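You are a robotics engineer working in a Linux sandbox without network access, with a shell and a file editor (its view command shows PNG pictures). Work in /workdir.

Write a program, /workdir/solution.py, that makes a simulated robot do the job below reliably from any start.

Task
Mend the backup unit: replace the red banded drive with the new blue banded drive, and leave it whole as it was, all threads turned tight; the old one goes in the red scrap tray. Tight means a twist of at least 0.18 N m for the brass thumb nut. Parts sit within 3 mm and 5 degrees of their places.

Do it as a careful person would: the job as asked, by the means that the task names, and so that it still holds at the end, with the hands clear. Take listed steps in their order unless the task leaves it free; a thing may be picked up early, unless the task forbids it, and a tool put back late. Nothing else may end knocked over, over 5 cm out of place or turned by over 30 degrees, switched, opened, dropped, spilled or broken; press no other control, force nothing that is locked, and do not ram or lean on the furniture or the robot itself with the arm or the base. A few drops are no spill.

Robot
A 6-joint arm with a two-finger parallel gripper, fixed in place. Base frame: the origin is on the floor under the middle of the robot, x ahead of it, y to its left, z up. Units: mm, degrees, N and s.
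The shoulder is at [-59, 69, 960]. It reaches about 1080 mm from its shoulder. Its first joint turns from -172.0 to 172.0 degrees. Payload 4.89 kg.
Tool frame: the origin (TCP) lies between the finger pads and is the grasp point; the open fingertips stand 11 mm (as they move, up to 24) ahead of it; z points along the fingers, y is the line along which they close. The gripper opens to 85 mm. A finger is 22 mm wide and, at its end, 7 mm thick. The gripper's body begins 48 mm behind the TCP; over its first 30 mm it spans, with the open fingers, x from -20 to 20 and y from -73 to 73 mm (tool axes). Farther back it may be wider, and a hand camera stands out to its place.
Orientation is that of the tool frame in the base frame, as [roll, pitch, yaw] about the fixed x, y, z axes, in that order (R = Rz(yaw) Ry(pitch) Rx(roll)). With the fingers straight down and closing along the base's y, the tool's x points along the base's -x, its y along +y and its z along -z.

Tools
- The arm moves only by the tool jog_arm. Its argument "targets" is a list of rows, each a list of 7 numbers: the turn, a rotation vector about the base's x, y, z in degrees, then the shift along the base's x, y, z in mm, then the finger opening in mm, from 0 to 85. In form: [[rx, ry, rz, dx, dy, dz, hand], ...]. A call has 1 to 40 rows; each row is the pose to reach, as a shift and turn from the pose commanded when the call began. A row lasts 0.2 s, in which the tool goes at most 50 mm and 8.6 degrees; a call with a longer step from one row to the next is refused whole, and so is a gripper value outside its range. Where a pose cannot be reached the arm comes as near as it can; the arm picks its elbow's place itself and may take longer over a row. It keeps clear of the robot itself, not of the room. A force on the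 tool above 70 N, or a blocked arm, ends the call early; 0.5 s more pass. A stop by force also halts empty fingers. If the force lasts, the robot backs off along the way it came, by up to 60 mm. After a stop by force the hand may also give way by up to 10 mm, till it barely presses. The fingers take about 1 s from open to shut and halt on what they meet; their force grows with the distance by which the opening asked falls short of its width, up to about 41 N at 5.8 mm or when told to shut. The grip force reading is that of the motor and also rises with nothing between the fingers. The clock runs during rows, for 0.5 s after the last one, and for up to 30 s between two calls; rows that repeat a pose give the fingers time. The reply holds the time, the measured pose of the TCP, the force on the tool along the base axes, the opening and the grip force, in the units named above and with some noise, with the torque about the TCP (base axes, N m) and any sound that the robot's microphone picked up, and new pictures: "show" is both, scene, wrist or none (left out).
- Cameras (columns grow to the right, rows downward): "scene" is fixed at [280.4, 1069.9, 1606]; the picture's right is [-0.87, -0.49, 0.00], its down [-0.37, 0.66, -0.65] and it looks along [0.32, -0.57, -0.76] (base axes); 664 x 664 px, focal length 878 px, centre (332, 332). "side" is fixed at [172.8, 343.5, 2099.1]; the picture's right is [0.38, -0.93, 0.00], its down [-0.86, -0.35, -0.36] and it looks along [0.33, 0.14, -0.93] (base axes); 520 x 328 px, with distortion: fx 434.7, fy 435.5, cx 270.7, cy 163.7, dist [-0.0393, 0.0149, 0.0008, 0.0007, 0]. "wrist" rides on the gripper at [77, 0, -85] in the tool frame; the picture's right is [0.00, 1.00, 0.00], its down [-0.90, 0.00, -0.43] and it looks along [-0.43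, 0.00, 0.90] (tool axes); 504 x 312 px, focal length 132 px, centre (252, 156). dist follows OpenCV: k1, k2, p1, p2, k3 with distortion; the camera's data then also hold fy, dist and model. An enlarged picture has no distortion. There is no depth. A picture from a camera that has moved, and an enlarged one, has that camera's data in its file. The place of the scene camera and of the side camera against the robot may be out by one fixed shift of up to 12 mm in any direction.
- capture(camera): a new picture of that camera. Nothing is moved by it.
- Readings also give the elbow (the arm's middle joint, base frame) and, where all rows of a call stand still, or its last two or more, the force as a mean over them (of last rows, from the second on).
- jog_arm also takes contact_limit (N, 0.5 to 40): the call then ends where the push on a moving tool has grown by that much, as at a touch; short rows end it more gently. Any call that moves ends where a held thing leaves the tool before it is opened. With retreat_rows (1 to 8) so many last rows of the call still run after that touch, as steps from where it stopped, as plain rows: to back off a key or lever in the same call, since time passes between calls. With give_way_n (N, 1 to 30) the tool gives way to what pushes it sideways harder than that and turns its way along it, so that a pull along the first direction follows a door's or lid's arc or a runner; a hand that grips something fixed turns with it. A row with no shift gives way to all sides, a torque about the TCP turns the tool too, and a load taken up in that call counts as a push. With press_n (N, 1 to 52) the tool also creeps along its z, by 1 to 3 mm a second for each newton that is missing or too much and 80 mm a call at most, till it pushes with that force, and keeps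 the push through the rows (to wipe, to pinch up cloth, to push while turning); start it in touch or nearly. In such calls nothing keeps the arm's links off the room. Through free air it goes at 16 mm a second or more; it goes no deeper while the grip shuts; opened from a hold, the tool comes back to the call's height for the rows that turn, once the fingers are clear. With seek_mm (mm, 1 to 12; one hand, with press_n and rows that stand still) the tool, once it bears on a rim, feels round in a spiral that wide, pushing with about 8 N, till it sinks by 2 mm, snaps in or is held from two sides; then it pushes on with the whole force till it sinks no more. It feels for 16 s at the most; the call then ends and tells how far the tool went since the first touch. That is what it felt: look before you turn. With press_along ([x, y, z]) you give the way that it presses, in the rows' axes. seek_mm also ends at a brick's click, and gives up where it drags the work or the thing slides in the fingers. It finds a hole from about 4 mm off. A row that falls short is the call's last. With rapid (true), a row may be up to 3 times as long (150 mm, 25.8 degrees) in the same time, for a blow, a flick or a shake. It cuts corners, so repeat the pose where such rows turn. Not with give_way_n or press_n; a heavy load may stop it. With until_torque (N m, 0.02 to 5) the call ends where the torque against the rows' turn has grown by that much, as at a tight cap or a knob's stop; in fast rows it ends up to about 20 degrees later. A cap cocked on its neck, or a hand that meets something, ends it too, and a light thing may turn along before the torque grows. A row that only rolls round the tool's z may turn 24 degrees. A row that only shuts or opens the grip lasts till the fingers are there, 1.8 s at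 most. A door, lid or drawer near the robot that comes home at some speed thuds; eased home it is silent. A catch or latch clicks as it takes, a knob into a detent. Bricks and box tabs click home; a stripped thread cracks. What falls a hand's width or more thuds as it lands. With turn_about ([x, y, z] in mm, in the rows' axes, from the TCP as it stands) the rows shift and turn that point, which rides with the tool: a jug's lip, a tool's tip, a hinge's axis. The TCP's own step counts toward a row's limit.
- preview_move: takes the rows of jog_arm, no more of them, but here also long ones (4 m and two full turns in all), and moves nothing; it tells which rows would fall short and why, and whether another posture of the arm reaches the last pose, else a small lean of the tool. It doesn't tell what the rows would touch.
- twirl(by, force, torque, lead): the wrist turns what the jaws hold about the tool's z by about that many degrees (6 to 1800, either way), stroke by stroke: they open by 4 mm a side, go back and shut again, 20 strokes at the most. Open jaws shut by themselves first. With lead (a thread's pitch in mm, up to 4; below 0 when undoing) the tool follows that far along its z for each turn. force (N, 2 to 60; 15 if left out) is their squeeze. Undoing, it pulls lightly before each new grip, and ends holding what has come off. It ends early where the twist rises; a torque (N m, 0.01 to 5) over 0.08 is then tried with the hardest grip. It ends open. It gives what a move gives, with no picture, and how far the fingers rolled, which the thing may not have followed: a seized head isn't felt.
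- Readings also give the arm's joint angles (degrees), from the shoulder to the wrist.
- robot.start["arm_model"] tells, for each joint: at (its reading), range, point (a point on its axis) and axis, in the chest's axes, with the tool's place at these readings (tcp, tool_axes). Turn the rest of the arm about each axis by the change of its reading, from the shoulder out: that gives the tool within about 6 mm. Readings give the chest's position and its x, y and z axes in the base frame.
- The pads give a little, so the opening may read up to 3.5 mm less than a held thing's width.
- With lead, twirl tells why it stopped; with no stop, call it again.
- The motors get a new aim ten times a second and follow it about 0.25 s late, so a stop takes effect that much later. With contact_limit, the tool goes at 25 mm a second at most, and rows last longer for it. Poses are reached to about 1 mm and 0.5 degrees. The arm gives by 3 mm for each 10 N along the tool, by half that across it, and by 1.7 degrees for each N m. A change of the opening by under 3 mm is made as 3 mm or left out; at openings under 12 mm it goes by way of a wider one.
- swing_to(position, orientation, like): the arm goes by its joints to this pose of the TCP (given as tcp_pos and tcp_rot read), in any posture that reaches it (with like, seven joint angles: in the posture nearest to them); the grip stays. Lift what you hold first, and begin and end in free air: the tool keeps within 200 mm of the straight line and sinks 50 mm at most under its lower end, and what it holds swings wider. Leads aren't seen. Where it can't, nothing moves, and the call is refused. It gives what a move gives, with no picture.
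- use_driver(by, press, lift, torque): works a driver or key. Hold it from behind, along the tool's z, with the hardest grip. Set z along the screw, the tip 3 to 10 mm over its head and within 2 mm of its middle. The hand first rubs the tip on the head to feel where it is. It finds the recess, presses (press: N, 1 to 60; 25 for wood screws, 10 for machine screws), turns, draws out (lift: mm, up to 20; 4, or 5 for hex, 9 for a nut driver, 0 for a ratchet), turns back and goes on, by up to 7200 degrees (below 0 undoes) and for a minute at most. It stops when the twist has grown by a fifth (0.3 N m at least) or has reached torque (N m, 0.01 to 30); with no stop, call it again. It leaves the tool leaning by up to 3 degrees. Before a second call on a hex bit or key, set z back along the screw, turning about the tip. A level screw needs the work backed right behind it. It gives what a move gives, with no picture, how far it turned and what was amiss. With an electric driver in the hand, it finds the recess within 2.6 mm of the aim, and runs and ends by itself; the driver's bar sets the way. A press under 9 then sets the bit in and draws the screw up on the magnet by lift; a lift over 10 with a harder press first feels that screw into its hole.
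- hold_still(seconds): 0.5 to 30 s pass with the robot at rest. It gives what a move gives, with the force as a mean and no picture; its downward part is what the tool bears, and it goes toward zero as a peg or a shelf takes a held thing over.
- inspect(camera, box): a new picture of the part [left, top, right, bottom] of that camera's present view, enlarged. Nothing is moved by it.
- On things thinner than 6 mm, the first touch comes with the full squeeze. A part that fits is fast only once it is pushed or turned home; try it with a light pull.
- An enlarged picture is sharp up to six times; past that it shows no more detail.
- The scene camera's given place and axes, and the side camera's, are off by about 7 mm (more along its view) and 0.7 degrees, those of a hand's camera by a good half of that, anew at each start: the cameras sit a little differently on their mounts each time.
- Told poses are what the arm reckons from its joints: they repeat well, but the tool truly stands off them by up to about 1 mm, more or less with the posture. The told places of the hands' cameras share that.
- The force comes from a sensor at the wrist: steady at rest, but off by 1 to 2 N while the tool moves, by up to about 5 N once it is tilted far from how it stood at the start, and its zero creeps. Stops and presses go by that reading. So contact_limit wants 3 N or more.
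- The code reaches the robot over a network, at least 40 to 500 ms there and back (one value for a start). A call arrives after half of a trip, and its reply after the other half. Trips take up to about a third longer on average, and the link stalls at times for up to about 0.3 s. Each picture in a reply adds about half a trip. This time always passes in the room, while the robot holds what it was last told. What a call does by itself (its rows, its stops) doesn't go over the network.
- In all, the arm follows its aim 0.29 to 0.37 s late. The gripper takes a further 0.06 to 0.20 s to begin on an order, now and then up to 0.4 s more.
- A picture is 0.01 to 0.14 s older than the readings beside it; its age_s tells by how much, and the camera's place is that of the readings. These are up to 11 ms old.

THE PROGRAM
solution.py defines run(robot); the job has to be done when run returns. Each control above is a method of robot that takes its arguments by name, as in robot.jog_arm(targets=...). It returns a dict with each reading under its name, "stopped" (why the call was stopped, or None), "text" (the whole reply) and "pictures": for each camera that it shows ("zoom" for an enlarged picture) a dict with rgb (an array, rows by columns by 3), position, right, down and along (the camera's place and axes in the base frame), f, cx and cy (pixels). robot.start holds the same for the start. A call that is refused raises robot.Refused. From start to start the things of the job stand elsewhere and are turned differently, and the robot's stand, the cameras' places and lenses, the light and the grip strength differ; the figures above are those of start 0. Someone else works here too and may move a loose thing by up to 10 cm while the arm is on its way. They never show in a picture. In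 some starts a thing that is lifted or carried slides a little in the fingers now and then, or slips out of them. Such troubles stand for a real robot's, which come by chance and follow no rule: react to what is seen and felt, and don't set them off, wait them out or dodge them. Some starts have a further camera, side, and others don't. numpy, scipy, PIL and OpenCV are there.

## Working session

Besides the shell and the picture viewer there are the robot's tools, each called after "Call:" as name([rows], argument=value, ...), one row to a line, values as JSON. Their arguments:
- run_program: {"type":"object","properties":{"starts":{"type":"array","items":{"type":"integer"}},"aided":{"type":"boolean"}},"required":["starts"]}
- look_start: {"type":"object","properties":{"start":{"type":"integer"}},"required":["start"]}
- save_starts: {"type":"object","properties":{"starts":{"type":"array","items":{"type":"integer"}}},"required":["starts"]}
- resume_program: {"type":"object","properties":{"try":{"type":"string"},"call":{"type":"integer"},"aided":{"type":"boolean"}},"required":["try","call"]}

Start 0 reads:
t: 0.0
tcp_pos: [177.0, 467.6, 1145.9]
tcp_rot: [-180.0, 0.0, -180.0]
ft_force: [0.0, 0.0, 0.0]
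ft_torque: [0.0, 0.0, 0.0]
grip_width: 85.1
grip_force: 0.1
joint angles: [59.8, -3.9, 0.0, 93.3, 89.4, 90.0, 59.8]
elbow: [39.1, -22.1, 1384.1]
chest position: [0.2, -0.0, 959.8]
chest axes: [[1.0, 0.0, 0.0], [0.0, 1.0, 0.0], [0.0, 0.0, 1.0]]
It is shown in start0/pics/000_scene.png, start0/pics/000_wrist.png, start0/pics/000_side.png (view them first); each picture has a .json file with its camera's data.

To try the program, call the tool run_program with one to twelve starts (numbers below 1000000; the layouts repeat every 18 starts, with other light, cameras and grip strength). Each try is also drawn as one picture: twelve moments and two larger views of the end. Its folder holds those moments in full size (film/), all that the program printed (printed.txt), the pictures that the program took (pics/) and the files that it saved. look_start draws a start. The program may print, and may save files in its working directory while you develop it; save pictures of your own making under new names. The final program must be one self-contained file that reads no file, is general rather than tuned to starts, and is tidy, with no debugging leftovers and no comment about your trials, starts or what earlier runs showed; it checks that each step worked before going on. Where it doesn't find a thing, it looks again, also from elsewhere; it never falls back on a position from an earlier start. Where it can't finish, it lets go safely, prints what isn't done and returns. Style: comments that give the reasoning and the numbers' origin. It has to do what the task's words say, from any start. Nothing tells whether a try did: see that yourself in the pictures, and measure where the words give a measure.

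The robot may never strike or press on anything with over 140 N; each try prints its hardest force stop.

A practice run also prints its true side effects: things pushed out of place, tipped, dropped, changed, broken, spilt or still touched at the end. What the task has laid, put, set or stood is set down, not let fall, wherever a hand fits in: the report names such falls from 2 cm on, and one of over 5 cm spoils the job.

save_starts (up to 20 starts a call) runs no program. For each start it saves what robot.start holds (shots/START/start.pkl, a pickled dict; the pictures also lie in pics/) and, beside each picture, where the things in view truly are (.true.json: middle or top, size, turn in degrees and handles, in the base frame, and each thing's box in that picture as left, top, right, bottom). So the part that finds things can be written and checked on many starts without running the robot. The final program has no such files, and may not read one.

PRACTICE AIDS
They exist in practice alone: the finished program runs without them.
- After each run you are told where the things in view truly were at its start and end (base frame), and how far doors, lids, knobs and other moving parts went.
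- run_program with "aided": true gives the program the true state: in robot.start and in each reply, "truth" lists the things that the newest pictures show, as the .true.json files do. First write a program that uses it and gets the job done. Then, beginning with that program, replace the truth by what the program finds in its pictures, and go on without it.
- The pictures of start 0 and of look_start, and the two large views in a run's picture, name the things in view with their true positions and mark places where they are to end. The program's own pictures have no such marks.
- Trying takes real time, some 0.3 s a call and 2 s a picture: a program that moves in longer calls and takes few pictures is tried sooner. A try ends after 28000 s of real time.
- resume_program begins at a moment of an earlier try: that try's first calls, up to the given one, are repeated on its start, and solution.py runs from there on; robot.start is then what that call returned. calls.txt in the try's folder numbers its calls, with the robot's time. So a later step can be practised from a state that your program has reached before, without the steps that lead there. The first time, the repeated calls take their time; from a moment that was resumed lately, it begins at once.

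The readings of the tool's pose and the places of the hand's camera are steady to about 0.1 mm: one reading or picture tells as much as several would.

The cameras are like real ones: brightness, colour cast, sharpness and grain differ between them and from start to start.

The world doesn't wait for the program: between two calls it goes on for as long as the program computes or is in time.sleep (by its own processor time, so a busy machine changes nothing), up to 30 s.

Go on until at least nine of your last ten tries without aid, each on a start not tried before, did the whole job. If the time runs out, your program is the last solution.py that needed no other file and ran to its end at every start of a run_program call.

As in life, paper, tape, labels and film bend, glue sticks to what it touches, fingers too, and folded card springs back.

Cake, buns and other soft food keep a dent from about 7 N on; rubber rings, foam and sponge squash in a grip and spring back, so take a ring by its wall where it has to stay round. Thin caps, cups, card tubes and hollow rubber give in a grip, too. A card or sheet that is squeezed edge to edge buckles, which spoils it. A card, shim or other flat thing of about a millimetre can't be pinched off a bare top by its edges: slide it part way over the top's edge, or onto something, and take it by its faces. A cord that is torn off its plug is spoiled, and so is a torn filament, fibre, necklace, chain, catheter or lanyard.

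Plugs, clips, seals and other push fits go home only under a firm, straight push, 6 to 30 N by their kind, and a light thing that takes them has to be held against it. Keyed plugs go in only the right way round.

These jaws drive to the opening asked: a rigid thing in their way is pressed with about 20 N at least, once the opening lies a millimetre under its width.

```bash
cd /workdir; ls -laR . | head -50; cat start0/pics/*.json; nproc; python3 -c "import cv2, scipy, numpy; print(cv2.__version__, scipy.__version__, numpy.__version__)"
```

```text
.:
total 16
drwxr-xr-x  4 agent agent 4096 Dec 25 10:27 .
drwxr-xr-x 22 root  root  4096 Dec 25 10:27 ..
drwxr-xr-x  2 agent agent 4096 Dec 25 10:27 pics
drwxr-xr-x  3 agent agent 4096 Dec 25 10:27 start0

./pics:
total 8
drwxr-xr-x 2 agent agent 4096 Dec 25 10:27 .
drwxr-xr-x 4 agent agent 4096 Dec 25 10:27 ..

./start0:
total 12
drwxr-xr-x 3 agent agent 4096 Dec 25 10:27 .
drwxr-xr-x 4 agent agent 4096 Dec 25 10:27 ..
drwxr-xr-x 2 agent agent 4096 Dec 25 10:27 pics

./start0/pics:
total 1112
drwxr-xr-x 2 agent agent   4096 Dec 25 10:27 .
drwxr-xr-x 3 agent agent   4096 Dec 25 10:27 ..
-rw-r--r-- 1 agent agent    196 Jan  1  1970 000_scene.json
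-rw-r--r-- 1 agent agent 598181 Jan  1  1970 000_scene.png
-rw-r--r-- 1 agent agent    273 Jan  1  1970 000_side.json
-rw-r--r-- 1 agent agent 272214 Jan  1  1970 000_side.png
-rw-r--r-- 1 agent agent    182 Jan  1  1970 000_wrist.json
-rw-r--r-- 1 agent agent 241224 Jan  1  1970 000_wrist.png
{"position": [280.4, 1069.9, 1606.0], "right": [-0.8737, -0.4866, 0.0], "down": [-0.368, 0.6607, -0.6543], "along": [0.3183, -0.5716, -0.7562], "f": 878.0, "cx": 332.0, "cy": 332.0, "age_s": 0.02}{"position": [172.8, 343.5, 2099.1], "right": [0.3761, -0.9266, 0.0], "down": [-0.864, -0.3507, -0.3613], "along": [0.3348, 0.1359, -0.9324], "f": 434.7, "cx": 270.7, "cy": 163.7, "fy": 435.5, "dist": [-0.0393, 0.0149, 0.0008, 0.0007, 0], "model": "radial", "age_s": 0.037}{"position": [99.7, 466.9, 1229.9], "right": [0.0, 1.0, 0.0001], "down": [0.903, -0.0, 0.4295], "along": [0.4295, -0.0, -0.903], "f": 131.5, "cx": 252.0, "cy": 156.0, "age_s": 0.024}2
4.12.0 1.16.1 2.3.5
```

View /workdir/start0/pics/000_scene.png

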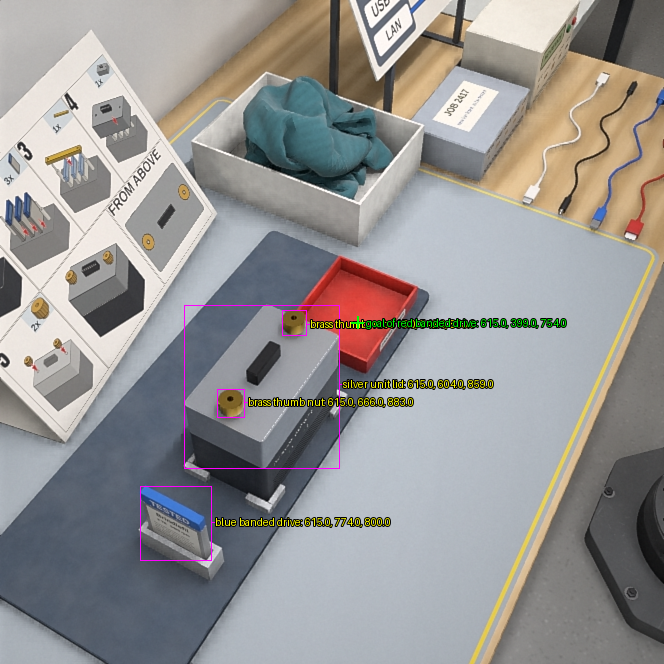

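View /workdir/start0/pics/000_wrist.png

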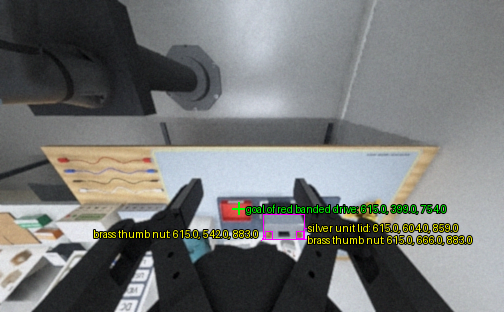

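View /workdir/start0/pics/000_side.png

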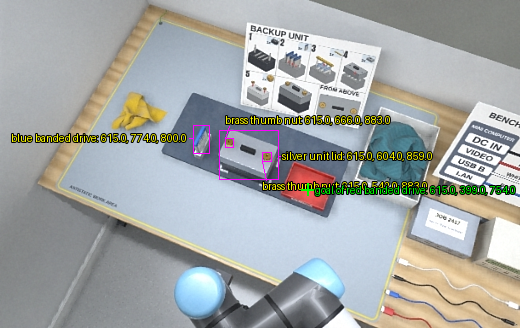

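Call:
save_starts(starts=[0,1,2,3,4,5,6,7,8,9,10,11,12,13,14,15,16,17])

```text
shots/0: start.pkl, pics/000_scene.true.json, pics/000_wrist.true.json, pics/000_side.true.json
shots/1: start.pkl, pics/000_scene.true.json, pics/000_wrist.true.json, pics/000_side.true.json
shots/2: start.pkl, pics/000_scene.true.json, pics/000_wrist.true.json, pics/000_side.true.json
shots/3: start.pkl, pics/000_scene.true.json, pics/000_wrist.true.json, pics/000_side.true.json
shots/4: start.pkl, pics/000_scene.true.json, pics/000_wrist.true.json, pics/000_side.true.json
shots/5: start.pkl, pics/000_scene.true.json, pics/000_wrist.true.json, pics/000_side.true.json
shots/6: start.pkl, pics/000_scene.true.json, pics/000_wrist.true.json, pics/000_side.true.json
shots/7: start.pkl, pics/000_scene.true.json, pics/000_wrist.true.json, pics/000_side.true.json
shots/8: start.pkl, pics/000_scene.true.json, pics/000_wrist.true.json, pics/000_side.true.json
shots/9: start.pkl, pics/000_scene.true.json, pics/000_wrist.true.json, pics/000_side.true.json
shots/10: start.pkl, pics/000_scene.true.json, pics/000_wrist.true.json, pics/000_side.true.json
shots/11: start.pkl, pics/000_scene.true.json, pics/000_wrist.true.json, pics/000_side.true.json
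shots/12: start.pkl, pics/000_scene.true.json, pics/000_wrist.true.json, pics/000_side.true.json
shots/13: start.pkl, pics/000_scene.true.json, pics/000_wrist.true.json, pics/000_side.true.json
shots/14: start.pkl, pics/000_scene.true.json, pics/000_wrist.true.json, pics/000_side.true.json
shots/15: start.pkl, pics/000_scene.true.json, pics/000_wrist.true.json, pics/000_side.true.json
shots/16: start.pkl, pics/000_scene.true.json, pics/000_wrist.true.json, pics/000_side.true.json
shots/17: start.pkl, pics/000_scene.true.json, pics/000_wrist.true.json, pics/000_side.true.json
```

```bash
cd /workdir; ls shots/0 shots/0/pics; cat shots/0/pics/000_scene.true.json; echo; python3 -c "
import pickle, json, numpy as np
s=pickle.load(open('shots/0/start.pkl','rb'))
for k,v in s.items():
    if k=='pictures':
        for c,p in v.items(): print(c,{a:(b if a!='rgb' else b.shape) for a,b in p.items()})
    else: print(k,v)
for i in range(18):
    s=pickle.load(open(f'shots/{i}/start.pkl','rb'))
    print(i, s['tcp_pos'], s['tcp_rot'], s['chest position'] if 'chest position' in s else '', [(c,p['rgb'].shape[:2],round(p['f']),p['position']) for c,p in s['pictures'].items()])
    t=json.load(open(f'shots/{i}/pics/000_scene.true.json'))
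    print('    ',t)
"
```

```text
shots/0:
pics
start.pkl

shots/0/pics:
000_scene.json
000_scene.png
000_scene.true.json
000_side.json
000_side.png
000_side.true.json
000_wrist.json
000_wrist.png
000_wrist.true.json
{"time_s": 0.0, "things": [{"name": "silver unit lid", "centre": [615.0, 604.0, 859.0], "size": [160.0, 96.0, 68.0], "yaw": -90.0, "tilt": 0, "foot_top_z": [825.0, 893.0], "box": [184, 305, 339, 468]}, {"name": "blue banded drive", "centre": [615.0, 774.0, 800.0], "size": [10.0, 70.0, 100.0], "yaw": -90.0, "tilt": 0, "foot_top_z": [750.0, 850.0], "box": [140, 486, 211, 560]}, {"name": "brass thumb nut", "centre": [615.0, 666.0, 883.0], "size": [26.0, 26.0, 20.0], "yaw": -90.0, "tilt": 0, "foot_top_z": [873.0, 893.0], "box": [217, 389, 244, 417]}, {"name": "brass thumb nut", "centre": [615.0, 542.0, 883.0], "size": [26.0, 26.0, 20.0], "yaw": -90.0, "tilt": 0, "foot_top_z": [873.0, 893.0], "box": [282, 310, 306, 335]}, {"name": "red scrap tray", "top": [615.0, 399.0, 754.0], "size": [132.0, 104.0], "yaw": 90.0}]}
stopped None
text t: 0.0
tcp_pos: [177.0, 467.6, 1145.9]
tcp_rot: [-180.0, 0.0, -180.0]
ft_force: [0.0, 0.0, 0.0]
ft_torque: [0.0, 0.0, 0.0]
grip_width: 85.1
grip_force: 0.1
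joint angles: [59.8, -3.9, 0.0, 93.3, 89.4, 90.0, 59.8]
elbow: [39.1, -22.1, 1384.1]
chest position: [0.2, -0.0, 959.8]
chest axes: [[1.0, 0.0, 0.0], [0.0, 1.0, 0.0], [0.0, 0.0, 1.0]]
t 0.0
tcp_pos [177.0, 467.6, 1145.9]
tcp_rot [-180.0, 0.0, -180.0]
ft_force [0.0, 0.0, 0.0]
ft_torque [0.0, 0.0, 0.0]
grip_width 85.1
grip_force 0.1
joint angles [59.8, -3.9, 0.0, 93.3, 89.4, 90.0, 59.8]
elbow [39.1, -22.1, 1384.1]
chest position [0.2, -0.0, 959.8]
chest axes [[1.0, 0.0, 0.0], [0.0, 1.0, 0.0], [0.0, 0.0, 1.0]]
scene {'position': array([ 280.4, 1069.9, 1606. ]), 'right': array([-0.8737, -0.4866,  0.    ]), 'down': array([-0.368 ,  0.6607, -0.6543]), 'along': array([ 0.3183, -0.5716, -0.7562]), 'f': 878.0, 'cx': 332.0, 'cy': 332.0, 'age_s': 0.02, 'rgb': (664, 664, 3)}
wrist {'position': array([  99.7,  466.9, 1229.9]), 'right': array([0.e+00, 1.e+00, 1.e-04]), 'down': array([ 0.903 , -0.    ,  0.4295]), 'along': array([ 0.4295, -0.    , -0.903 ]), 'f': 131.5, 'cx': 252.0, 'cy': 156.0, 'age_s': 0.024, 'rgb': (312, 504, 3)}
side {'position': array([ 172.8,  343.5, 2099.1]), 'right': array([ 0.3761, -0.9266,  0.    ]), 'down': array([-0.864 , -0.3507, -0.3613]), 'along': array([ 0.3348,  0.1359, -0.9324]), 'f': 434.7, 'cx': 270.7, 'cy': 163.7, 'fy': 435.5, 'dist': array([-0.0393,  0.0149,  0.0008,  0.0007,  0.    ]), 'model': 'radial', 'age_s': 0.037, 'rgb': (328, 520, 3)}
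arm_model {'at': [59.8, -3.92, 0.0, 93.33, 89.42, 90.0, 59.82], 'range': [[-170.0, 170.0], [-95.0, 112.0], [0.0, 0.0], [2.0, 164.0], [-66.0, 273.0], [-170.0, 170.0], [-175.0, 175.0]], 'point': [[60.0, 0.0, 0.0], [-59.3, 69.4, 0.0], [-59.3, 69.4, 0.0], [39.3, -21.6, 424.0], [236.5, 317.2, 428.0], [126.7, 381.1, 428.0], [177.0, 467.5, 328.0]], 'axis': [[0.0, 0.0, 1.0], [-0.8643, 0.503, 0.0], [0.0, 0.0, 0.0], [-0.8643, 0.503, 0.0], [0.8643, -0.503, 0.0], [-0.503, -0.8643, -0.0001], [0.0001, 0.0, -1.0]], 'slides': [False, False, False, False, False, False, False], 'tcp': [177.0, 467.5, 186.0], 'tool_axes': [[-1.0, 0.0003, -0.0001], [0.0003, 1.0, 0.0], [0.0001, 0.0, -1.0]]}
0 [177.0, 467.6, 1145.9] [-180.0, 0.0, -180.0] [0.2, -0.0, 959.8] [('scene', (664, 664), 878, array([ 280.4, 1069.9, 1606. ])), ('wrist', (312, 504), 132, array([  99.7,  466.9, 1229.9])), ('side', (328, 520), 435, array([ 172.8,  343.5, 2099.1]))]
     {'time_s': 0.0, 'things': [{'name': 'silver unit lid', 'centre': [615.0, 604.0, 859.0], 'size': [160.0, 96.0, 68.0], 'yaw': -90.0, 'tilt': 0, 'foot_top_z': [825.0, 893.0], 'box': [184, 305, 339, 468]}, {'name': 'blue banded drive', 'centre': [615.0, 774.0, 800.0], 'size': [10.0, 70.0, 100.0], 'yaw': -90.0, 'tilt': 0, 'foot_top_z': [750.0, 850.0], 'box': [140, 486, 211, 560]}, {'name': 'brass thumb nut', 'centre': [615.0, 666.0, 883.0], 'size': [26.0, 26.0, 20.0], 'yaw': -90.0, 'tilt': 0, 'foot_top_z': [873.0, 893.0], 'box': [217, 389, 244, 417]}, {'name': 'brass thumb nut', 'centre': [615.0, 542.0, 883.0], 'size': [26.0, 26.0, 20.0], 'yaw': -90.0, 'tilt': 0, 'foot_top_z': [873.0, 893.0], 'box': [282, 310, 306, 335]}, {'name': 'red scrap tray', 'top': [615.0, 399.0, 754.0], 'size': [132.0, 104.0], 'yaw': 90.0}]}
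1 [46.7, 480.7, 1060.9] [179.8, -0.1, -179.9] [-0.1, 0.0, 959.8] [('scene', (664, 664), 829, array([ 112.6, 1120.1, 1577.6])), ('wrist', (312, 504), 132, array([ -31.1,  480.6, 1144.1])), ('side', (328, 520), 435, array([ 170.9,  457.8, 1768.7]))]
     {'time_s': 0.0, 'things': [{'name': 'silver unit lid', 'centre': [515.0, 654.0, 859.0], 'size': [160.0, 96.0, 68.0], 'yaw': -90.0, 'tilt': 0, 'foot_top_z': [825.0, 893.0], 'box': [211, 311, 361, 459]}, {'name': 'blue banded drive', 'centre': [515.0, 824.0, 800.0], 'size': [10.0, 70.0, 100.0], 'yaw': -90.0, 'tilt': 0, 'foot_top_z': [750.0, 850.0], 'box': [161, 464, 224, 540]}, {'name': 'brass thumb nut', 'centre': [515.0, 716.0, 883.0], 'size': [26.0, 26.0, 20.0], 'yaw': -90.0, 'tilt': 0, 'foot_top_z': [873.0, 893.0], 'box': [240, 382, 264, 408]}, {'name': 'brass thumb nut', 'centre': [515.0, 592.0, 883.0], 'size': [26.0, 26.0, 20.0], 'yaw': -90.0, 'tilt': 0, 'foot_top_z': [873.0, 893.0], 'box': [309, 316, 331, 340]}, {'name': 'red scrap tray', 'top': [515.0, 449.0, 754.0], 'size': [132.0, 104.0], 'yaw': 90.0}]}
2 [537.0, 339.1, 1127.7] [180.0, 0.1, 180.0] [0.0, -0.1, 960.1] [('scene', (664, 664), 708, array([ 837.5,   69. , 1504.5])), ('wrist', (312, 504), 132, array([ 458.4,  339.1, 1210.7])), ('side', (328, 520), 435, array([  61.2,  457.2, 2061.7]))]
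     {'time_s': 0.0, 'things': [{'name': 'silver unit lid', 'centre': [515.0, 654.0, 859.0], 'size': [160.0, 96.0, 68.0], 'yaw': -90.0, 'tilt': 0, 'foot_top_z': [825.0, 893.0], 'box': [286, 287, 408, 410]}, {'name': 'blue banded drive', 'centre': [515.0, 824.0, 800.0], 'size': [10.0, 70.0, 100.0], 'yaw': -90.0, 'tilt': 0, 'foot_top_z': [750.0, 850.0], 'box': [382, 266, 429, 321]}, {'name': 'brass thumb nut', 'centre': [515.0, 716.0, 883.0], 'size': [26.0, 26.0, 20.0], 'yaw': -90.0, 'tilt': 0, 'foot_top_z': [873.0, 893.0], 'box': [362, 288, 382, 308]}, {'name': 'brass thumb nut', 'centre': [515.0, 592.0, 883.0], 'size': [26.0, 26.0, 20.0], 'yaw': -90.0, 'tilt': 0, 'foot_top_z': [873.0, 893.0], 'box': [314, 343, 335, 365]}, {'name': 'red scrap tray', 'top': [515.0, 449.0, 754.0], 'size': [132.0, 104.0], 'yaw': 90.0}, {'name': 'red scrap tray', 'centre': [515.0, 449.0, 763.0], 'size': [144.0, 116.0, 26.0], 'yaw': -90.0, 'tilt': 0, 'foot_top_z': [750.0, 776.0], 'box': [189, 430, 335, 568]}, {'name': 'teal staff t-shirt', 'centre': [711.0, 217.0, 796.0], 'corners': [[621.0, 313.0, 776.0], [614.0, 125.0, 747.0], [798.0, 170.0, 746.0], [770.0, 308.0, 804.0]], 'top_z': 895.0, 'own_corners': [[622.0, 243.0, 746.0], [670.0, 224.0, 745.0], [614.0, 157.0, 759.0], [643.0, 167.0, 745.0]], 'lies_open': 0.1, 'neck': [749.0, 220.0, 840.0], 'box': [241, 628, 387, 664]}, {'name': 'white washing tub', 'centre': [712.0, 217.0, 780.0], 'size': [204.0, 274.0, 80.0], 'yaw': -90.0, 'tilt': 0, 'foot_top_z': [740.0, 820.0], 'box': [177, 582, 329, 664]}]}
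3 [-1.2, 563.3, 1061.0] [180.0, 0.0, 180.0] [0.1, -0.1, 960.2] [('scene', (664, 664), 903, array([ 124.1, 1041.8, 1645.9])), ('wrist', (312, 504), 132, array([ -79. ,  562.7, 1144.9])), ('side', (328, 520), 435, array([ 260. ,  474.5, 1826.1]))]
     {'time_s': 0.0, 'things': [{'name': 'silver unit lid', 'centre': [515.0, 604.0, 859.0], 'size': [160.0, 96.0, 68.0], 'yaw': -90.0, 'tilt': 0, 'foot_top_z': [825.0, 893.0], 'box': [216, 306, 374, 467]}, {'name': 'blue banded drive', 'centre': [515.0, 774.0, 800.0], 'size': [10.0, 70.0, 100.0], 'yaw': -90.0, 'tilt': 0, 'foot_top_z': [750.0, 850.0], 'box': [165, 474, 231, 550]}, {'name': 'brass thumb nut', 'centre': [515.0, 666.0, 883.0], 'size': [26.0, 26.0, 20.0], 'yaw': -90.0, 'tilt': 0, 'foot_top_z': [873.0, 893.0], 'box': [246, 387, 272, 415]}, {'name': 'brass thumb nut', 'centre': [515.0, 542.0, 883.0], 'size': [26.0, 26.0, 20.0], 'yaw': -90.0, 'tilt': 0, 'foot_top_z': [873.0, 893.0], 'box': [319, 313, 343, 339]}, {'name': 'red scrap tray', 'top': [515.0, 399.0, 754.0], 'size': [132.0, 104.0], 'yaw': 90.0}]}
4 [92.6, 552.5, 1105.9] [180.0, 0.0, 180.0] [-0.0, 0.2, 960.0] [('scene', (664, 664), 772, array([ 167.3, 1117.1, 1629.8])), ('wrist', (312, 504), 132, array([  15.6,  551.5, 1189.1])), ('side', (328, 520), 420, array([ 238.4,  467.2, 1773.2]))]
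     {'time_s': 0.0, 'things': [{'name': 'silver unit lid', 'centre': [565.0, 704.0, 859.0], 'size': [160.0, 96.0, 68.0], 'yaw': -90.0, 'tilt': 0, 'foot_top_z': [825.0, 893.0], 'box': [222, 312, 365, 453]}, {'name': 'blue banded drive', 'centre': [565.0, 874.0, 800.0], 'size': [10.0, 70.0, 100.0], 'yaw': -90.0, 'tilt': 0, 'foot_top_z': [750.0, 850.0], 'box': [172, 454, 228, 524]}, {'name': 'brass thumb nut', 'centre': [565.0, 766.0, 883.0], 'size': [26.0, 26.0, 20.0], 'yaw': -90.0, 'tilt': 0, 'foot_top_z': [873.0, 893.0], 'box': [248, 382, 271, 406]}, {'name': 'brass thumb nut', 'centre': [565.0, 642.0, 883.0], 'size': [26.0, 26.0, 20.0], 'yaw': -90.0, 'tilt': 0, 'foot_top_z': [873.0, 893.0], 'box': [317, 320, 338, 342]}, {'name': 'red scrap tray', 'top': [565.0, 499.0, 754.0], 'size': [132.0, 104.0], 'yaw': 90.0}]}
5 [218.4, 389.7, 1049.0] [-180.0, 0.0, -180.0] [0.1, -0.2, 960.0] [('scene', (664, 664), 772, array([ 149.1, 1015.6, 1538.1])), ('wrist', (312, 504), 132, array([ 141.7,  389.2, 1132.6])), ('side', (328, 520), 415, array([ 253.1,  403.9, 1681.1]))]
     {'time_s': 0.0, 'things': [{'name': 'silver unit lid', 'centre': [515.0, 654.0, 859.0], 'size': [160.0, 96.0, 68.0], 'yaw': -90.0, 'tilt': 0, 'foot_top_z': [825.0, 893.0], 'box': [196, 316, 358, 474]}, {'name': 'blue banded drive', 'centre': [515.0, 824.0, 800.0], 'size': [10.0, 70.0, 100.0], 'yaw': -90.0, 'tilt': 0, 'foot_top_z': [750.0, 850.0], 'box': [139, 475, 203, 555]}, {'name': 'brass thumb nut', 'centre': [515.0, 716.0, 883.0], 'size': [26.0, 26.0, 20.0], 'yaw': -90.0, 'tilt': 0, 'foot_top_z': [873.0, 893.0], 'box': [225, 393, 251, 421]}, {'name': 'brass thumb nut', 'centre': [515.0, 592.0, 883.0], 'size': [26.0, 26.0, 20.0], 'yaw': -90.0, 'tilt': 0, 'foot_top_z': [873.0, 893.0], 'box': [304, 324, 327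, 349]}, {'name': 'red scrap tray', 'top': [515.0, 449.0, 754.0], 'size': [132.0, 104.0], 'yaw': 90.0}, {'name': 'red scrap tray', 'centre': [515.0, 449.0, 763.0], 'size': [144.0, 116.0, 26.0], 'yaw': -90.0, 'tilt': 0, 'foot_top_z': [750.0, 776.0], 'box': [326, 277, 454, 394]}, {'name': 'red plug', 'centre': [246.0, 96.0, 745.0], 'size': [20.0, 11.0, 37.0], 'yaw': 0.0, 'tilt': 90, 'foot_top_z': [740.0, 751.0]}, {'name': 'blue plug', 'centre': [298.0, 98.0, 746.0], 'size': [14.0, 12.0, 41.0], 'yaw': 0.0, 'tilt': 90, 'foot_top_z': [740.0, 752.0], 'box': [639, 259, 660, 282]}, {'name': 'black plug', 'centre': [350.0, 96.0, 745.0], 'size': [11.0, 11.0, 38.0], 'yaw': 0.0, 'tilt': 90, 'foot_top_z': [740.0, 751.0], 'box': [610, 244, 627, 263]}]}
6 [472.6, 411.9, 1088.8] [-179.9, 0.0, 180.0] [0.0, 0.0, 960.2] [('scene', (664, 664), 725, array([ 794.9,   33.2, 1421.8])), ('wrist', (312, 504), 132, array([ 394.5,  412. , 1172. ])), ('side', (328, 520), 435, array([ 109.9,  465.8, 2040.9]))]
     {'time_s': 0.0, 'things': [{'name': 'silver unit lid', 'centre': [515.0, 654.0, 859.0], 'size': [160.0, 96.0, 68.0], 'yaw': -90.0, 'tilt': 0, 'foot_top_z': [825.0, 893.0], 'box': [298, 267, 427, 396]}, {'name': 'blue banded drive', 'centre': [515.0, 824.0, 800.0], 'size': [10.0, 70.0, 100.0], 'yaw': -90.0, 'tilt': 0, 'foot_top_z': [750.0, 850.0], 'box': [393, 248, 444, 306]}, {'name': 'brass thumb nut', 'centre': [515.0, 716.0, 883.0], 'size': [26.0, 26.0, 20.0], 'yaw': -90.0, 'tilt': 0, 'foot_top_z': [873.0, 893.0], 'box': [377, 265, 398, 288]}, {'name': 'brass thumb nut', 'centre': [515.0, 592.0, 883.0], 'size': [26.0, 26.0, 20.0], 'yaw': -90.0, 'tilt': 0, 'foot_top_z': [873.0, 893.0], 'box': [329, 322, 353, 347]}, {'name': 'red scrap tray', 'top': [515.0, 449.0, 754.0], 'size': [132.0,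 104.0], 'yaw': 90.0}, {'name': 'red scrap tray', 'centre': [515.0, 449.0, 763.0], 'size': [144.0, 116.0, 26.0], 'yaw': -90.0, 'tilt': 0, 'foot_top_z': [750.0, 776.0], 'box': [196, 424, 356, 574]}, {'name': 'backup unit', 'centre': [515.0, 654.0, 817.0], 'size': [160.0, 96.0, 135.0], 'yaw': -90.0, 'tilt': 0, 'foot_top_z': [750.0, 885.0], 'box': [299, 321, 423, 435]}, {'name': 'teal staff t-shirt', 'centre': [711.0, 216.0, 796.0], 'corners': [[621.0, 313.0, 776.0], [614.0, 125.0, 747.0], [798.0, 169.0, 746.0], [770.0, 307.0, 804.0]], 'top_z': 895.0, 'own_corners': [[622.0, 242.0, 746.0], [671.0, 224.0, 745.0], [614.0, 157.0, 759.0], [643.0, 167.0, 745.0]], 'lies_open': 0.1, 'neck': [749.0, 219.0, 840.0], 'box': [281, 633, 441, 664]}, {'name': 'repair parts board', 'centre': [570.0, 654.0, 760.0], 'size': [600.0, 250.0, 40.0], 'yaw': -90.0, 'tilt': 0, 'foot_top_z': [740.0, 780.0], 'box': [180, 267, 558, 644]}, {'name': 'white washing tub', 'centre': [712.0, 217.0, 780.0], 'size': [204.0, 274.0, 80.0], 'yaw': -90.0, 'tilt': 0, 'foot_top_z': [740.0, 820.0], 'box': [207, 586, 371, 664]}]}
7 [555.7, 71.0, 1062.1] [-179.7, 0.1, 179.8] [-0.1, 0.0, 960.0] [('scene', (664, 664), 705, array([ 274.9, 1016.5, 1614.5])), ('wrist', (312, 504), 132, array([ 478.2,   72.6, 1145.2])), ('side', (328, 520), 410, array([ 267.3,  442.7, 1823.4]))]
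     {'time_s': 0.0, 'things': [{'name': 'silver unit lid', 'centre': [515.0, 654.0, 859.0], 'size': [160.0, 96.0, 68.0], 'yaw': -90.0, 'tilt': 0, 'foot_top_z': [825.0, 893.0], 'box': [249, 388, 385, 541]}, {'name': 'blue banded drive', 'centre': [515.0, 824.0, 800.0], 'size': [10.0, 70.0, 100.0], 'yaw': -90.0, 'tilt': 0, 'foot_top_z': [750.0, 850.0], 'box': [209, 559, 270, 622]}, {'name': 'brass thumb nut', 'centre': [515.0, 716.0, 883.0], 'size': [26.0, 26.0, 20.0], 'yaw': -90.0, 'tilt': 0, 'foot_top_z': [873.0, 893.0], 'box': [279, 473, 302, 499]}, {'name': 'brass thumb nut', 'centre': [515.0, 592.0, 883.0], 'size': [26.0, 26.0, 20.0], 'yaw': -90.0, 'tilt': 0, 'foot_top_z': [873.0, 893.0], 'box': [336, 396, 357, 419]}, {'name': 'red scrap tray', 'top': [515.0, 449.0, 754.0], 'size': [132.0, 104.0], 'yaw': 90.0}, {'name': 'mini computer', 'centre': [545.0, 11.0, 770.0], 'size': [188.0, 130.0, 60.0], 'yaw': -90.0, 'tilt': 0, 'foot_top_z': [740.0, 800.0], 'box': [444, 156, 548, 261]}, {'name': 'teal staff t-shirt', 'centre': [711.0, 217.0, 796.0], 'corners': [[621.0, 313.0, 776.0], [614.0, 125.0, 747.0], [798.0, 170.0, 746.0], [770.0, 308.0, 804.0]], 'top_z': 895.0, 'own_corners': [[622.0, 243.0, 746.0], [670.0, 224.0, 745.0], [614.0, 157.0, 759.0], [643.0, 167.0, 745.0]], 'lies_open': 0.1, 'neck': [749.0, 220.0, 840.0], 'box': [301, 169, 429, 281]}, {'name': 'white plug', 'centre': [402.0, 96.0, 744.0], 'size': [16.0, 9.0, 37.0], 'yaw': 0.0, 'tilt': 90, 'foot_top_z': [740.0, 749.0], 'box': [541, 264, 556, 283]}, {'name': 'white washing tub', 'centre': [712.0, 217.0, 780.0], 'size': [204.0, 274.0, 80.0], 'yaw': -90.0, 'tilt': 0, 'foot_top_z': [740.0, 820.0], 'box': [256, 159, 458, 320]}, {'name': 'black plug', 'centre': [350.0, 96.0, 745.0], 'size': [11.0, 11.0, 38.0], 'yaw':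 0.0, 'tilt': 90, 'foot_top_z': [740.0, 751.0], 'box': [572, 275, 585, 294]}, {'name': 'test console', 'centre': [545.0, -201.0, 796.0], 'size': [188.0, 130.0, 112.0], 'yaw': -90.0, 'tilt': 0, 'foot_top_z': [740.0, 852.0], 'box': [487, 78, 594, 194]}, {'name': 'blue plug', 'centre': [298.0, 98.0, 746.0], 'size': [14.0, 12.0, 41.0], 'yaw': 0.0, 'tilt': 90, 'foot_top_z': [740.0, 752.0], 'box': [600, 286, 616, 309]}, {'name': 'red plug', 'centre': [246.0, 96.0, 745.0], 'size': [20.0, 11.0, 37.0], 'yaw': 0.0, 'tilt': 90, 'foot_top_z': [740.0, 751.0], 'box': [630, 298, 649, 320]}]}
< truncated lines 59-60 >
..., 'centre': [515.0, 654.0, 817.0], 'size': [160.0, 96.0, 135.0], 'yaw': -90.0, 'tilt': 0, 'foot_top_z': [750.0, 885.0], 'box': [282, 371, 399, 459]}, {'name': 'red scrap tray', 'centre': [515.0, 449.0, 763.0], 'size': [144.0, 116.0, 26.0], 'yaw': -90.0, 'tilt': 0, 'foot_top_z': [750.0, 776.0], 'box': [376, 286, 476, 378]}]}
9 [23.3, 560.2, 1135.3] [-179.9, 0.0, 180.0] [0.1, 0.1, 960.1] [('scene', (664, 664), 912, array([ 132. ,   40.5, 1569. ])), ('wrist', (312, 504), 132, array([ -52.5,  560.2, 1218.5])), ('side', (328, 520), 342, array([ 254. ,  717.5, 1816.2]))]
     {'time_s': 0.0, 'things': [{'name': 'silver unit lid', 'centre': [565.0, 654.0, 859.0], 'size': [160.0, 96.0, 68.0], 'yaw': -90.0, 'tilt': 0, 'foot_top_z': [825.0, 893.0], 'box': [233, 283, 381, 423]}, {'name': 'blue banded drive', 'centre': [565.0, 824.0, 800.0], 'size': [10.0, 70.0, 100.0], 'yaw': -90.0, 'tilt': 0, 'foot_top_z': [750.0, 850.0], 'box': [200, 262, 254, 330]}, {'name': 'brass thumb nut', 'centre': [565.0, 716.0, 883.0], 'size': [26.0, 26.0, 20.0], 'yaw': -90.0, 'tilt': 0, 'foot_top_z': [873.0, 893.0], 'box': [262, 286, 285, 310]}, {'name': 'brass thumb nut', 'centre': [565.0, 592.0, 883.0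], 'size': [26.0, 26.0, 20.0], 'yaw': -90.0, 'tilt': 0, 'foot_top_z': [873.0, 893.0], 'box': [327, 344, 351, 370]}, {'name': 'red scrap tray', 'top': [565.0, 449.0, 754.0], 'size': [132.0, 104.0], 'yaw': 90.0}]}
10 [75.2, 430.3, 1147.4] [-180.0, 0.0, 179.9] [0.1, 0.1, 960.0] [('scene', (664, 664), 811, array([  45. , 1067.8, 1581.2])), ('wrist', (312, 504), 132, array([  -1.4,  429.5, 1231.1])), ('side', (328, 520), 435, array([  83.8,  712.3, 2117.8]))]
     {'time_s': 0.0, 'things': [{'name': 'silver unit lid', 'centre': [515.0, 654.0, 859.0], 'size': [160.0, 96.0, 68.0], 'yaw': -90.0, 'tilt': 0, 'foot_top_z': [825.0, 893.0], 'box': [209, 331, 362, 473]}, {'name': 'blue banded drive', 'centre': [515.0, 824.0, 800.0], 'size': [10.0, 70.0, 100.0], 'yaw': -90.0, 'tilt': 0, 'foot_top_z': [750.0, 850.0], 'box': [150, 464, 205, 544]}, {'name': 'brass thumb nut', 'centre': [515.0, 716.0, 883.0], 'size': [26.0, 26.0, 20.0], 'yaw': -90.0, 'tilt': 0, 'foot_top_z': [873.0, 893.0], 'box': [234, 395, 258, 420]}, {'name': 'brass thumb nut', 'centre': [515.0, 592.0, 883.0], 'size': [26.0, 26.0, 20.0], 'yaw': -90.0, 'tilt': 0, 'foot_top_z': [873.0, 893.0], 'box': [313, 338, 335, 362]}, {'name': 'red scrap tray', 'top': [515.0, 449.0, 754.0], 'size': [132.0, 104.0], 'yaw': 90.0}]}
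11 [550.2, 155.9, 1139.0] [180.0, 0.0, -180.0] [0.1, -0.0, 960.0] [('scene', (664, 664), 672, array([ 230.7,  983.5, 1499.1])), ('wrist', (312, 504), 132, array([ 472.5,  155.9, 1222.3])), ('side', (328, 520), 400, array([ 285.2,  267.3, 1725.1]))]
     {'time_s': 0.0, 'things': [{'name': 'silver unit lid', 'centre': [565.0, 554.0, 859.0], 'size': [160.0, 96.0, 68.0], 'yaw': -90.0, 'tilt': 0, 'foot_top_z': [825.0, 893.0], 'box': [236, 358, 374, 496]}, {'name': 'blue banded drive', 'centre': [565.0, 724.0, 800.0], 'size': [10.0, 70.0, 100.0], 'yaw': -90.0, 'tilt': 0, 'foot_top_z': [750.0, 850.0], 'box': [188, 502, 247, 575]}, {'name': 'brass thumb nut', 'centre': [565.0, 616.0, 883.0], 'size': [26.0, 26.0, 20.0], 'yaw': -90.0, 'tilt': 0, 'foot_top_z': [873.0, 893.0], 'box': [263, 423, 286, 447]}, {'name': 'brass thumb nut', 'centre': [565.0, 492.0, 883.0], 'size': [26.0, 26.0, 20.0], 'yaw': -90.0, 'tilt': 0, 'foot_top_z': [873.0, 893.0], 'box': [326, 362, 346, 384]}, {'name': 'red scrap tray', 'top': [565.0, 349.0, 754.0], 'size': [132.0, 104.0], 'yaw': 90.0}, {'name': 'teal staff t-shirt', 'centre': [761.0, 116.0, 796.0], 'corners': [[671.0, 213.0, 776.0], [664.0, 25.0, 747.0], [848.0, 69.0, 746.0], [820.0, 207.0, 804.0]], 'top_z': 895.0, 'own_corners': [[672.0, 142.0, 746.0], [721.0, 124.0, 745.0], [664.0, 57.0, 759.0], [693.0, 67.0, 745.0]], 'lies_open': 0.1, 'neck': [799.0, 119.0, 840.0], 'box': [309, 186, 431, 284]}, {'name': 'red scrap tray', 'centre': [565.0, 349.0, 763.0], 'size': [144.0, 116.0, 26.0], 'yaw': -90.0, 'tilt': 0, 'foot_top_z': [750.0, 776.0], 'box': [344, 328, 445, 426]}, {'name': 'white washing tub', 'centre': [762.0, 117.0, 780.0], 'size': [204.0, 274.0, 80.0], 'yaw': -90.0, 'tilt': 0, 'foot_top_z': [740.0, 820.0], 'box': [268, 185, 458, 324]}, {'name':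 'white plug', 'centre': [452.0, -4.0, 744.0], 'size': [16.0, 9.0, 37.0], 'yaw': 0.0, 'tilt': 90, 'foot_top_z': [740.0, 749.0], 'box': [537, 283, 552, 299]}, {'name': 'mini computer', 'centre': [595.0, -89.0, 770.0], 'size': [188.0, 130.0, 60.0], 'yaw': -90.0, 'tilt': 0, 'foot_top_z': [740.0, 800.0], 'box': [448, 189, 546, 279]}]}
12 [346.0, 320.8, 1081.4] [-180.0, 0.0, 180.0] [0.3, -0.1, 959.9] [('scene', (664, 664), 622, array([  49.9, 1138.8, 1506.8])), ('wrist', (312, 504), 132, array([ 268.4,  321.5, 1164.8])), ('side', (328, 520), 400, array([ 273.5,  636.6, 1793.6]))]
     {'time_s': 0.0, 'things': [{'name': 'silver unit lid', 'centre': [515.0, 704.0, 859.0], 'size': [160.0, 96.0, 68.0], 'yaw': -90.0, 'tilt': 0, 'foot_top_z': [825.0, 893.0], 'box': [264, 326, 389, 436]}, {'name': 'blue banded drive', 'centre': [515.0, 874.0, 800.0], 'size': [10.0, 70.0, 100.0], 'yaw': -90.0, 'tilt': 0, 'foot_top_z': [750.0, 850.0], 'box': [214, 425, 256, 493]}, {'name': 'brass thumb nut', 'centre': [515.0, 766.0, 883.0], 'size': [26.0, 26.0, 20.0], 'yaw': -90.0, 'tilt': 0, 'foot_top_z': [873.0, 893.0], 'box': [284, 371, 304, 392]}, {'name': 'brass thumb nut', 'centre': [515.0, 642.0, 883.0], 'size': [26.0, 26.0, 20.0], 'yaw': -90.0, 'tilt': 0, 'foot_top_z': [873.0, 893.0], 'box': [349, 330, 367, 349]}, {'name': 'red scrap tray', 'top': [515.0, 499.0, 754.0], 'size': [132.0, 104.0], 'yaw': 90.0}, {'name': 'black plug', 'centre': [350.0, 146.0, 745.0], 'size': [11.0, 11.0, 38.0], 'yaw': 0.0, 'tilt': 90, 'foot_top_z': [740.0, 751.0], 'box': [597, 308, 611, 322]}, {'name': 'blue plug', 'centre': [298.0, 148.0, 746.0], 'size': [14.0, 12.0, 41.0], 'yaw': 0.0, 'tilt': 90, 'foot_top_z': [740.0, 752.0], 'box': [620, 321, 637, 338]}, {'name': 'white plug', 'centre': [402.0, 146.0, 744.0], 'size':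 [16.0, 9.0, 37.0], 'yaw': 0.0, 'tilt': 90, 'foot_top_z': [740.0, 749.0], 'box': [570, 296, 586, 310]}, {'name': 'red plug', 'centre': [246.0, 146.0, 745.0], 'size': [20.0, 11.0, 37.0], 'yaw': 0.0, 'tilt': 90, 'foot_top_z': [740.0, 751.0], 'box': [648, 334, 664, 350]}, {'name': 'red scrap tray', 'centre': [515.0, 499.0, 763.0], 'size': [144.0, 116.0, 26.0], 'yaw': -90.0, 'tilt': 0, 'foot_top_z': [750.0, 776.0], 'box': [372, 314, 468, 398]}]}
13 [143.0, 543.5, 1124.3] [180.0, 0.0, -180.0] [-0.1, -0.0, 960.1] [('scene', (664, 664), 772, array([  81.5, 1032.5, 1518.3])), ('wrist', (312, 504), 132, array([  66. ,  542.5, 1207.6])), ('side', (328, 520), 435, array([ 229.9,  477.9, 1749.3]))]
     {'time_s': 0.0, 'things': [{'name': 'silver unit lid', 'centre': [515.0, 604.0, 859.0], 'size': [160.0, 96.0, 68.0], 'yaw': -90.0, 'tilt': 0, 'foot_top_z': [825.0, 893.0], 'box': [199, 336, 353, 479]}, {'name': 'blue banded drive', 'centre': [515.0, 774.0, 800.0], 'size': [10.0, 70.0, 100.0], 'yaw': -90.0, 'tilt': 0, 'foot_top_z': [750.0, 850.0], 'box': [140, 473, 199, 555]}, {'name': 'brass thumb nut', 'centre': [515.0, 666.0, 883.0], 'size': [26.0, 26.0, 20.0], 'yaw': -90.0, 'tilt': 0, 'foot_top_z': [873.0, 893.0], 'box': [225, 399, 250, 425]}, {'name': 'brass thumb nut', 'centre': [515.0, 542.0, 883.0], 'size': [26.0, 26.0, 20.0], 'yaw': -90.0, 'tilt': 0, 'foot_top_z': [873.0, 893.0], 'box': [303, 341, 325, 364]}, {'name': 'red scrap tray', 'top': [515.0, 399.0, 754.0], 'size': [132.0, 104.0], 'yaw': 90.0}]}
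14 [436.3, 270.4, 1123.6] [179.9, 0.1, -179.9] [0.0, -0.0, 960.0] [('scene', (664, 664), 698, array([ 145.9,  942.3, 1464.9])), ('wrist', (312, 504), 132, array([ 359.5,  271.5, 1206.8])), ('side', (328, 520), 383, array([ 281.8,  391.6, 1670.3]))]
     {'time_s': 0.0, 'things': [{'name': 'silver unit lid', 'centre': [565.0, 604.0, 859.0], 'size': [160.0, 96.0, 68.0], 'yaw': -90.0, 'tilt': 0, 'foot_top_z': [825.0, 893.0], 'box': [187, 344, 347, 492]}, {'name': 'blue banded drive', 'centre': [565.0, 774.0, 800.0], 'size': [10.0, 70.0, 100.0], 'yaw': -90.0, 'tilt': 0, 'foot_top_z': [750.0, 850.0], 'box': [124, 485, 184, 568]}, {'name': 'brass thumb nut', 'centre': [565.0, 666.0, 883.0], 'size': [26.0, 26.0, 20.0], 'yaw': -90.0, 'tilt': 0, 'foot_top_z': [873.0, 893.0], 'box': [212, 410, 238, 436]}, {'name': 'brass thumb nut', 'centre': [565.0, 542.0, 883.0], 'size': [26.0, 26.0, 20.0], 'yaw': -90.0, 'tilt': 0, 'foot_top_z': [873.0, 893.0], 'box': [296, 350, 319, 374]}, {'name': 'red scrap tray', 'top': [565.0, 399.0, 754.0], 'size': [132.0, 104.0], 'yaw': 90.0}, {'name': 'red scrap tray', 'centre': [565.0, 399.0, 763.0], 'size': [144.0, 116.0, 26.0], 'yaw': -90.0, 'tilt': 0, 'foot_top_z': [750.0, 776.0], 'box': [325, 319, 449, 427]}, {'name': 'white plug', 'centre': [452.0, 46.0, 744.0], 'size': [16.0, 9.0, 37.0], 'yaw': 0.0, 'tilt': 90, 'foot_top_z': [740.0, 749.0], 'box': [571, 285, 591, 302]}, {'name': 'black plug', 'centre': [400.0, 46.0, 745.0], 'size': [11.0, 11.0, 38.0], 'yaw': 0.0, 'tilt': 90, 'foot_top_z': [740.0, 751.0], 'box': [604, 298, 621, 316]}, {'name': 'blue plug', 'centre': [348.0, 48.0, 746.0], 'size': [14.0, 12.0, 41.0], 'yaw': 0.0, 'tilt': 90, 'foot_top_z': [740.0, 752.0], 'box': [633, 313, 654, 334]}]}
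15 [37.3, 559.0, 1089.7] [-180.0, 0.0, 180.0] [-0.2, -0.1, 960.0] [('scene', (664, 664), 912, array([ 309.6,   33.2, 1670.5])), ('wrist', (312, 504), 132, array([ -39.4,  559.5, 1173.4])), ('side', (328, 520), 435, array([ 270.1,  652.6, 1870.3]))]
     {'time_s': 0.0, 'things': [{'name': 'silver unit lid', 'centre': [615.0, 654.0, 859.0], 'size': [160.0, 96.0, 68.0], 'yaw': -90.0, 'tilt': 0, 'foot_top_z': [825.0, 893.0], 'box': [268, 277, 401, 422]}, {'name': 'blue banded drive', 'centre': [615.0, 824.0, 800.0], 'size': [10.0, 70.0, 100.0], 'yaw': -90.0, 'tilt': 0, 'foot_top_z': [750.0, 850.0], 'box': [248, 245, 302, 305]}, {'name': 'brass thumb nut', 'centre': [615.0, 716.0, 883.0], 'size': [26.0, 26.0, 20.0], 'yaw': -90.0, 'tilt': 0, 'foot_top_z': [873.0, 893.0], 'box': [298, 279, 321, 302]}, {'name': 'brass thumb nut', 'centre': [615.0, 592.0, 883.0], 'size': [26.0, 26.0, 20.0], 'yaw': -90.0, 'tilt': 0, 'foot_top_z': [873.0, 893.0], 'box': [346, 351, 369, 376]}, {'name': 'red scrap tray', 'top': [615.0, 449.0, 754.0], 'size': [132.0, 104.0], 'yaw': 90.0}]}
16 [207.6, 520.6, 1112.4] [180.0, 0.0, 180.0] [-0.1, 0.2, 960.1] [('scene', (664, 664), 790, array([ 365.8, 1085.5, 1612.6])), ('wrist', (312, 504), 132, array([ 131.8,  520.8, 1195.8])), ('side', (328, 520), 403, array([ 364.5,  462.5, 1756.8]))]
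     {'time_s': 0.0, 'things': [{'name': 'silver unit lid', 'centre': [615.0, 654.0, 859.0], 'size': [160.0, 96.0, 68.0], 'yaw': -90.0, 'tilt': 0, 'foot_top_z': [825.0, 893.0], 'box': [228, 309, 365, 466]}, {'name': 'blue banded drive', 'centre': [615.0, 824.0, 800.0], 'size': [10.0, 70.0, 100.0], 'yaw': -90.0, 'tilt': 0, 'foot_top_z': [750.0, 850.0], 'box': [195, 494, 264, 555]}, {'name': 'brass thumb nut', 'centre': [615.0, 716.0, 883.0], 'size': [26.0, 26.0, 20.0], 'yaw': -90.0, 'tilt': 0, 'foot_top_z': [873.0, 893.0], 'box': [260, 397, 285, 424]}, {'name': 'brass thumb nut', 'centre': [615.0, 592.0, 883.0], 'size': [26.0, 26.0, 20.0], 'yaw': -90.0, 'tilt': 0, 'foot_top_z': [873.0, 893.0], 'box': [311, 314, 334, 338]}, {'name': 'red scrap tray', 'top': [615.0, 449.0, 754.0], 'size': [132.0, 104.0], 'yaw': 90.0}]}
17 [408.3, 270.3, 1048.4] [180.0, 0.0, 180.0] [-0.0, -0.3, 959.9] [('scene', (664, 664), 912, array([-7.0000e-01,  1.1199e+03,  1.8398e+03])), ('wrist', (312, 504), 132, array([ 331.2,  269.6, 1131.9])), ('side', (328, 520), 371, array([ 275.8,  479.3, 1740.2]))]
     {'time_s': 0.0, 'things': [{'name': 'silver unit lid', 'centre': [515.0, 654.0, 859.0], 'size': [160.0, 96.0, 68.0], 'yaw': -90.0, 'tilt': 0, 'foot_top_z': [825.0, 893.0], 'box': [231, 326, 368, 458]}, {'name': 'blue banded drive', 'centre': [515.0, 824.0, 800.0], 'size': [10.0, 70.0, 100.0], 'yaw': -90.0, 'tilt': 0, 'foot_top_z': [750.0, 850.0], 'box': [181, 452, 229, 519]}, {'name': 'brass thumb nut', 'centre': [515.0, 716.0, 883.0], 'size': [26.0, 26.0, 20.0], 'yaw': -90.0, 'tilt': 0, 'foot_top_z': [873.0, 893.0], 'box': [254, 391, 275, 414]}, {'name': 'brass thumb nut', 'centre': [515.0, 592.0, 883.0], 'size': [26.0, 26.0, 20.0], 'yaw': -90.0, 'tilt': 0, 'foot_top_z': [873.0, 893.0], 'box':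 [324, 336, 344, 357]}, {'name': 'red scrap tray', 'top': [515.0, 449.0, 754.0], 'size': [132.0, 104.0], 'yaw': 90.0}, {'name': 'white plug', 'centre': [402.0, 96.0, 744.0], 'size': [16.0, 9.0, 37.0], 'yaw': 0.0, 'tilt': 90, 'foot_top_z': [740.0, 749.0], 'box': [589, 254, 609, 273]}, {'name': 'black plug', 'centre': [350.0, 96.0, 745.0], 'size': [11.0, 11.0, 38.0], 'yaw': 0.0, 'tilt': 90, 'foot_top_z': [740.0, 751.0], 'box': [618, 270, 637, 288]}, {'name': 'red scrap tray', 'centre': [515.0, 449.0, 763.0], 'size': [144.0, 116.0, 26.0], 'yaw': -90.0, 'tilt': 0, 'foot_top_z': [750.0, 776.0], 'box': [343, 290, 463, 397]}, {'name': 'blue plug', 'centre': [298.0, 98.0, 746.0], 'size': [14.0, 12.0, 41.0], 'yaw': 0.0, 'tilt': 90, 'foot_top_z': [740.0, 752.0], 'box': [643, 287, 664, 309]}, {'name': 'red plug', 'centre': [246.0, 96.0, 745.0], 'size': [20.0, 11.0, 37.0], 'yaw': 0.0, 'tilt': 90, 'foot_top_z': [740.0, 751.0]}, {'name': 'teal staff t-shirt', 'centre': [711.0, 216.0, 796.0], 'corners': [[621.0, 313.0, 776.0], [614.0, 125.0, 747.0], [798.0, 169.0, 746.0], [770.0, 307.0, 804.0]], 'top_z': 895.0, 'own_corners': [[622.0, 242.0, 746.0], [671.0, 224.0, 745.0], [614.0, 157.0, 759.0], [643.0, 167.0, 745.0]], 'lies_open': 0.1, 'neck': [749.0, 219.0, 840.0], 'box': [345, 125, 483, 246]}, {'name': 'mini computer', 'centre': [545.0, 11.0, 770.0], 'size': [188.0, 130.0, 60.0], 'yaw': -90.0, 'tilt': 0, 'foot_top_z': [740.0, 800.0], 'box': [502, 147, 626, 243]}, {'name': 'white washing tub', 'centre': [712.0, 217.0, 780.0], 'size': [204.0, 274.0, 80.0], 'yaw': -90.0, 'tilt': 0, 'foot_top_z': [740.0, 820.0], 'box': [305, 111, 512, 284]}]}
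```

```bash
cd /workdir; mkdir -p dev; python3 -c "
import pickle, numpy as np, cv2
ims=[];sd=[]
for i in range(18):
    s=pickle.load(open(f'shots/{i}/start.pkl','rb'))
    a=s['pictures']['scene']['rgb'][:,:,::-1].copy(); cv2.putText(a,str(i),(10,40),0,1.4,(0,0,255),3); ims.append(cv2.resize(a,(500,500),interpolation=cv2.INTER_AREA))
    a=s['pictures']['side']['rgb'][:,:,::-1].copy(); cv2.putText(a,str(i),(10,40),0,1.4,(0,0,255),3); sd.append(a)
for k in range(2):
    cv2.imwrite(f'dev/m{k}.png',np.vstack([np.hstack(ims[k*9+r*3:k*9+r*3+3]) for r in range(3)]))
cv2.imwrite('dev/ms.png',np.vstack([np.hstack(sd[r*3:r*3+3]) for r in range(6)]))
"
```

```text
(no output)
```

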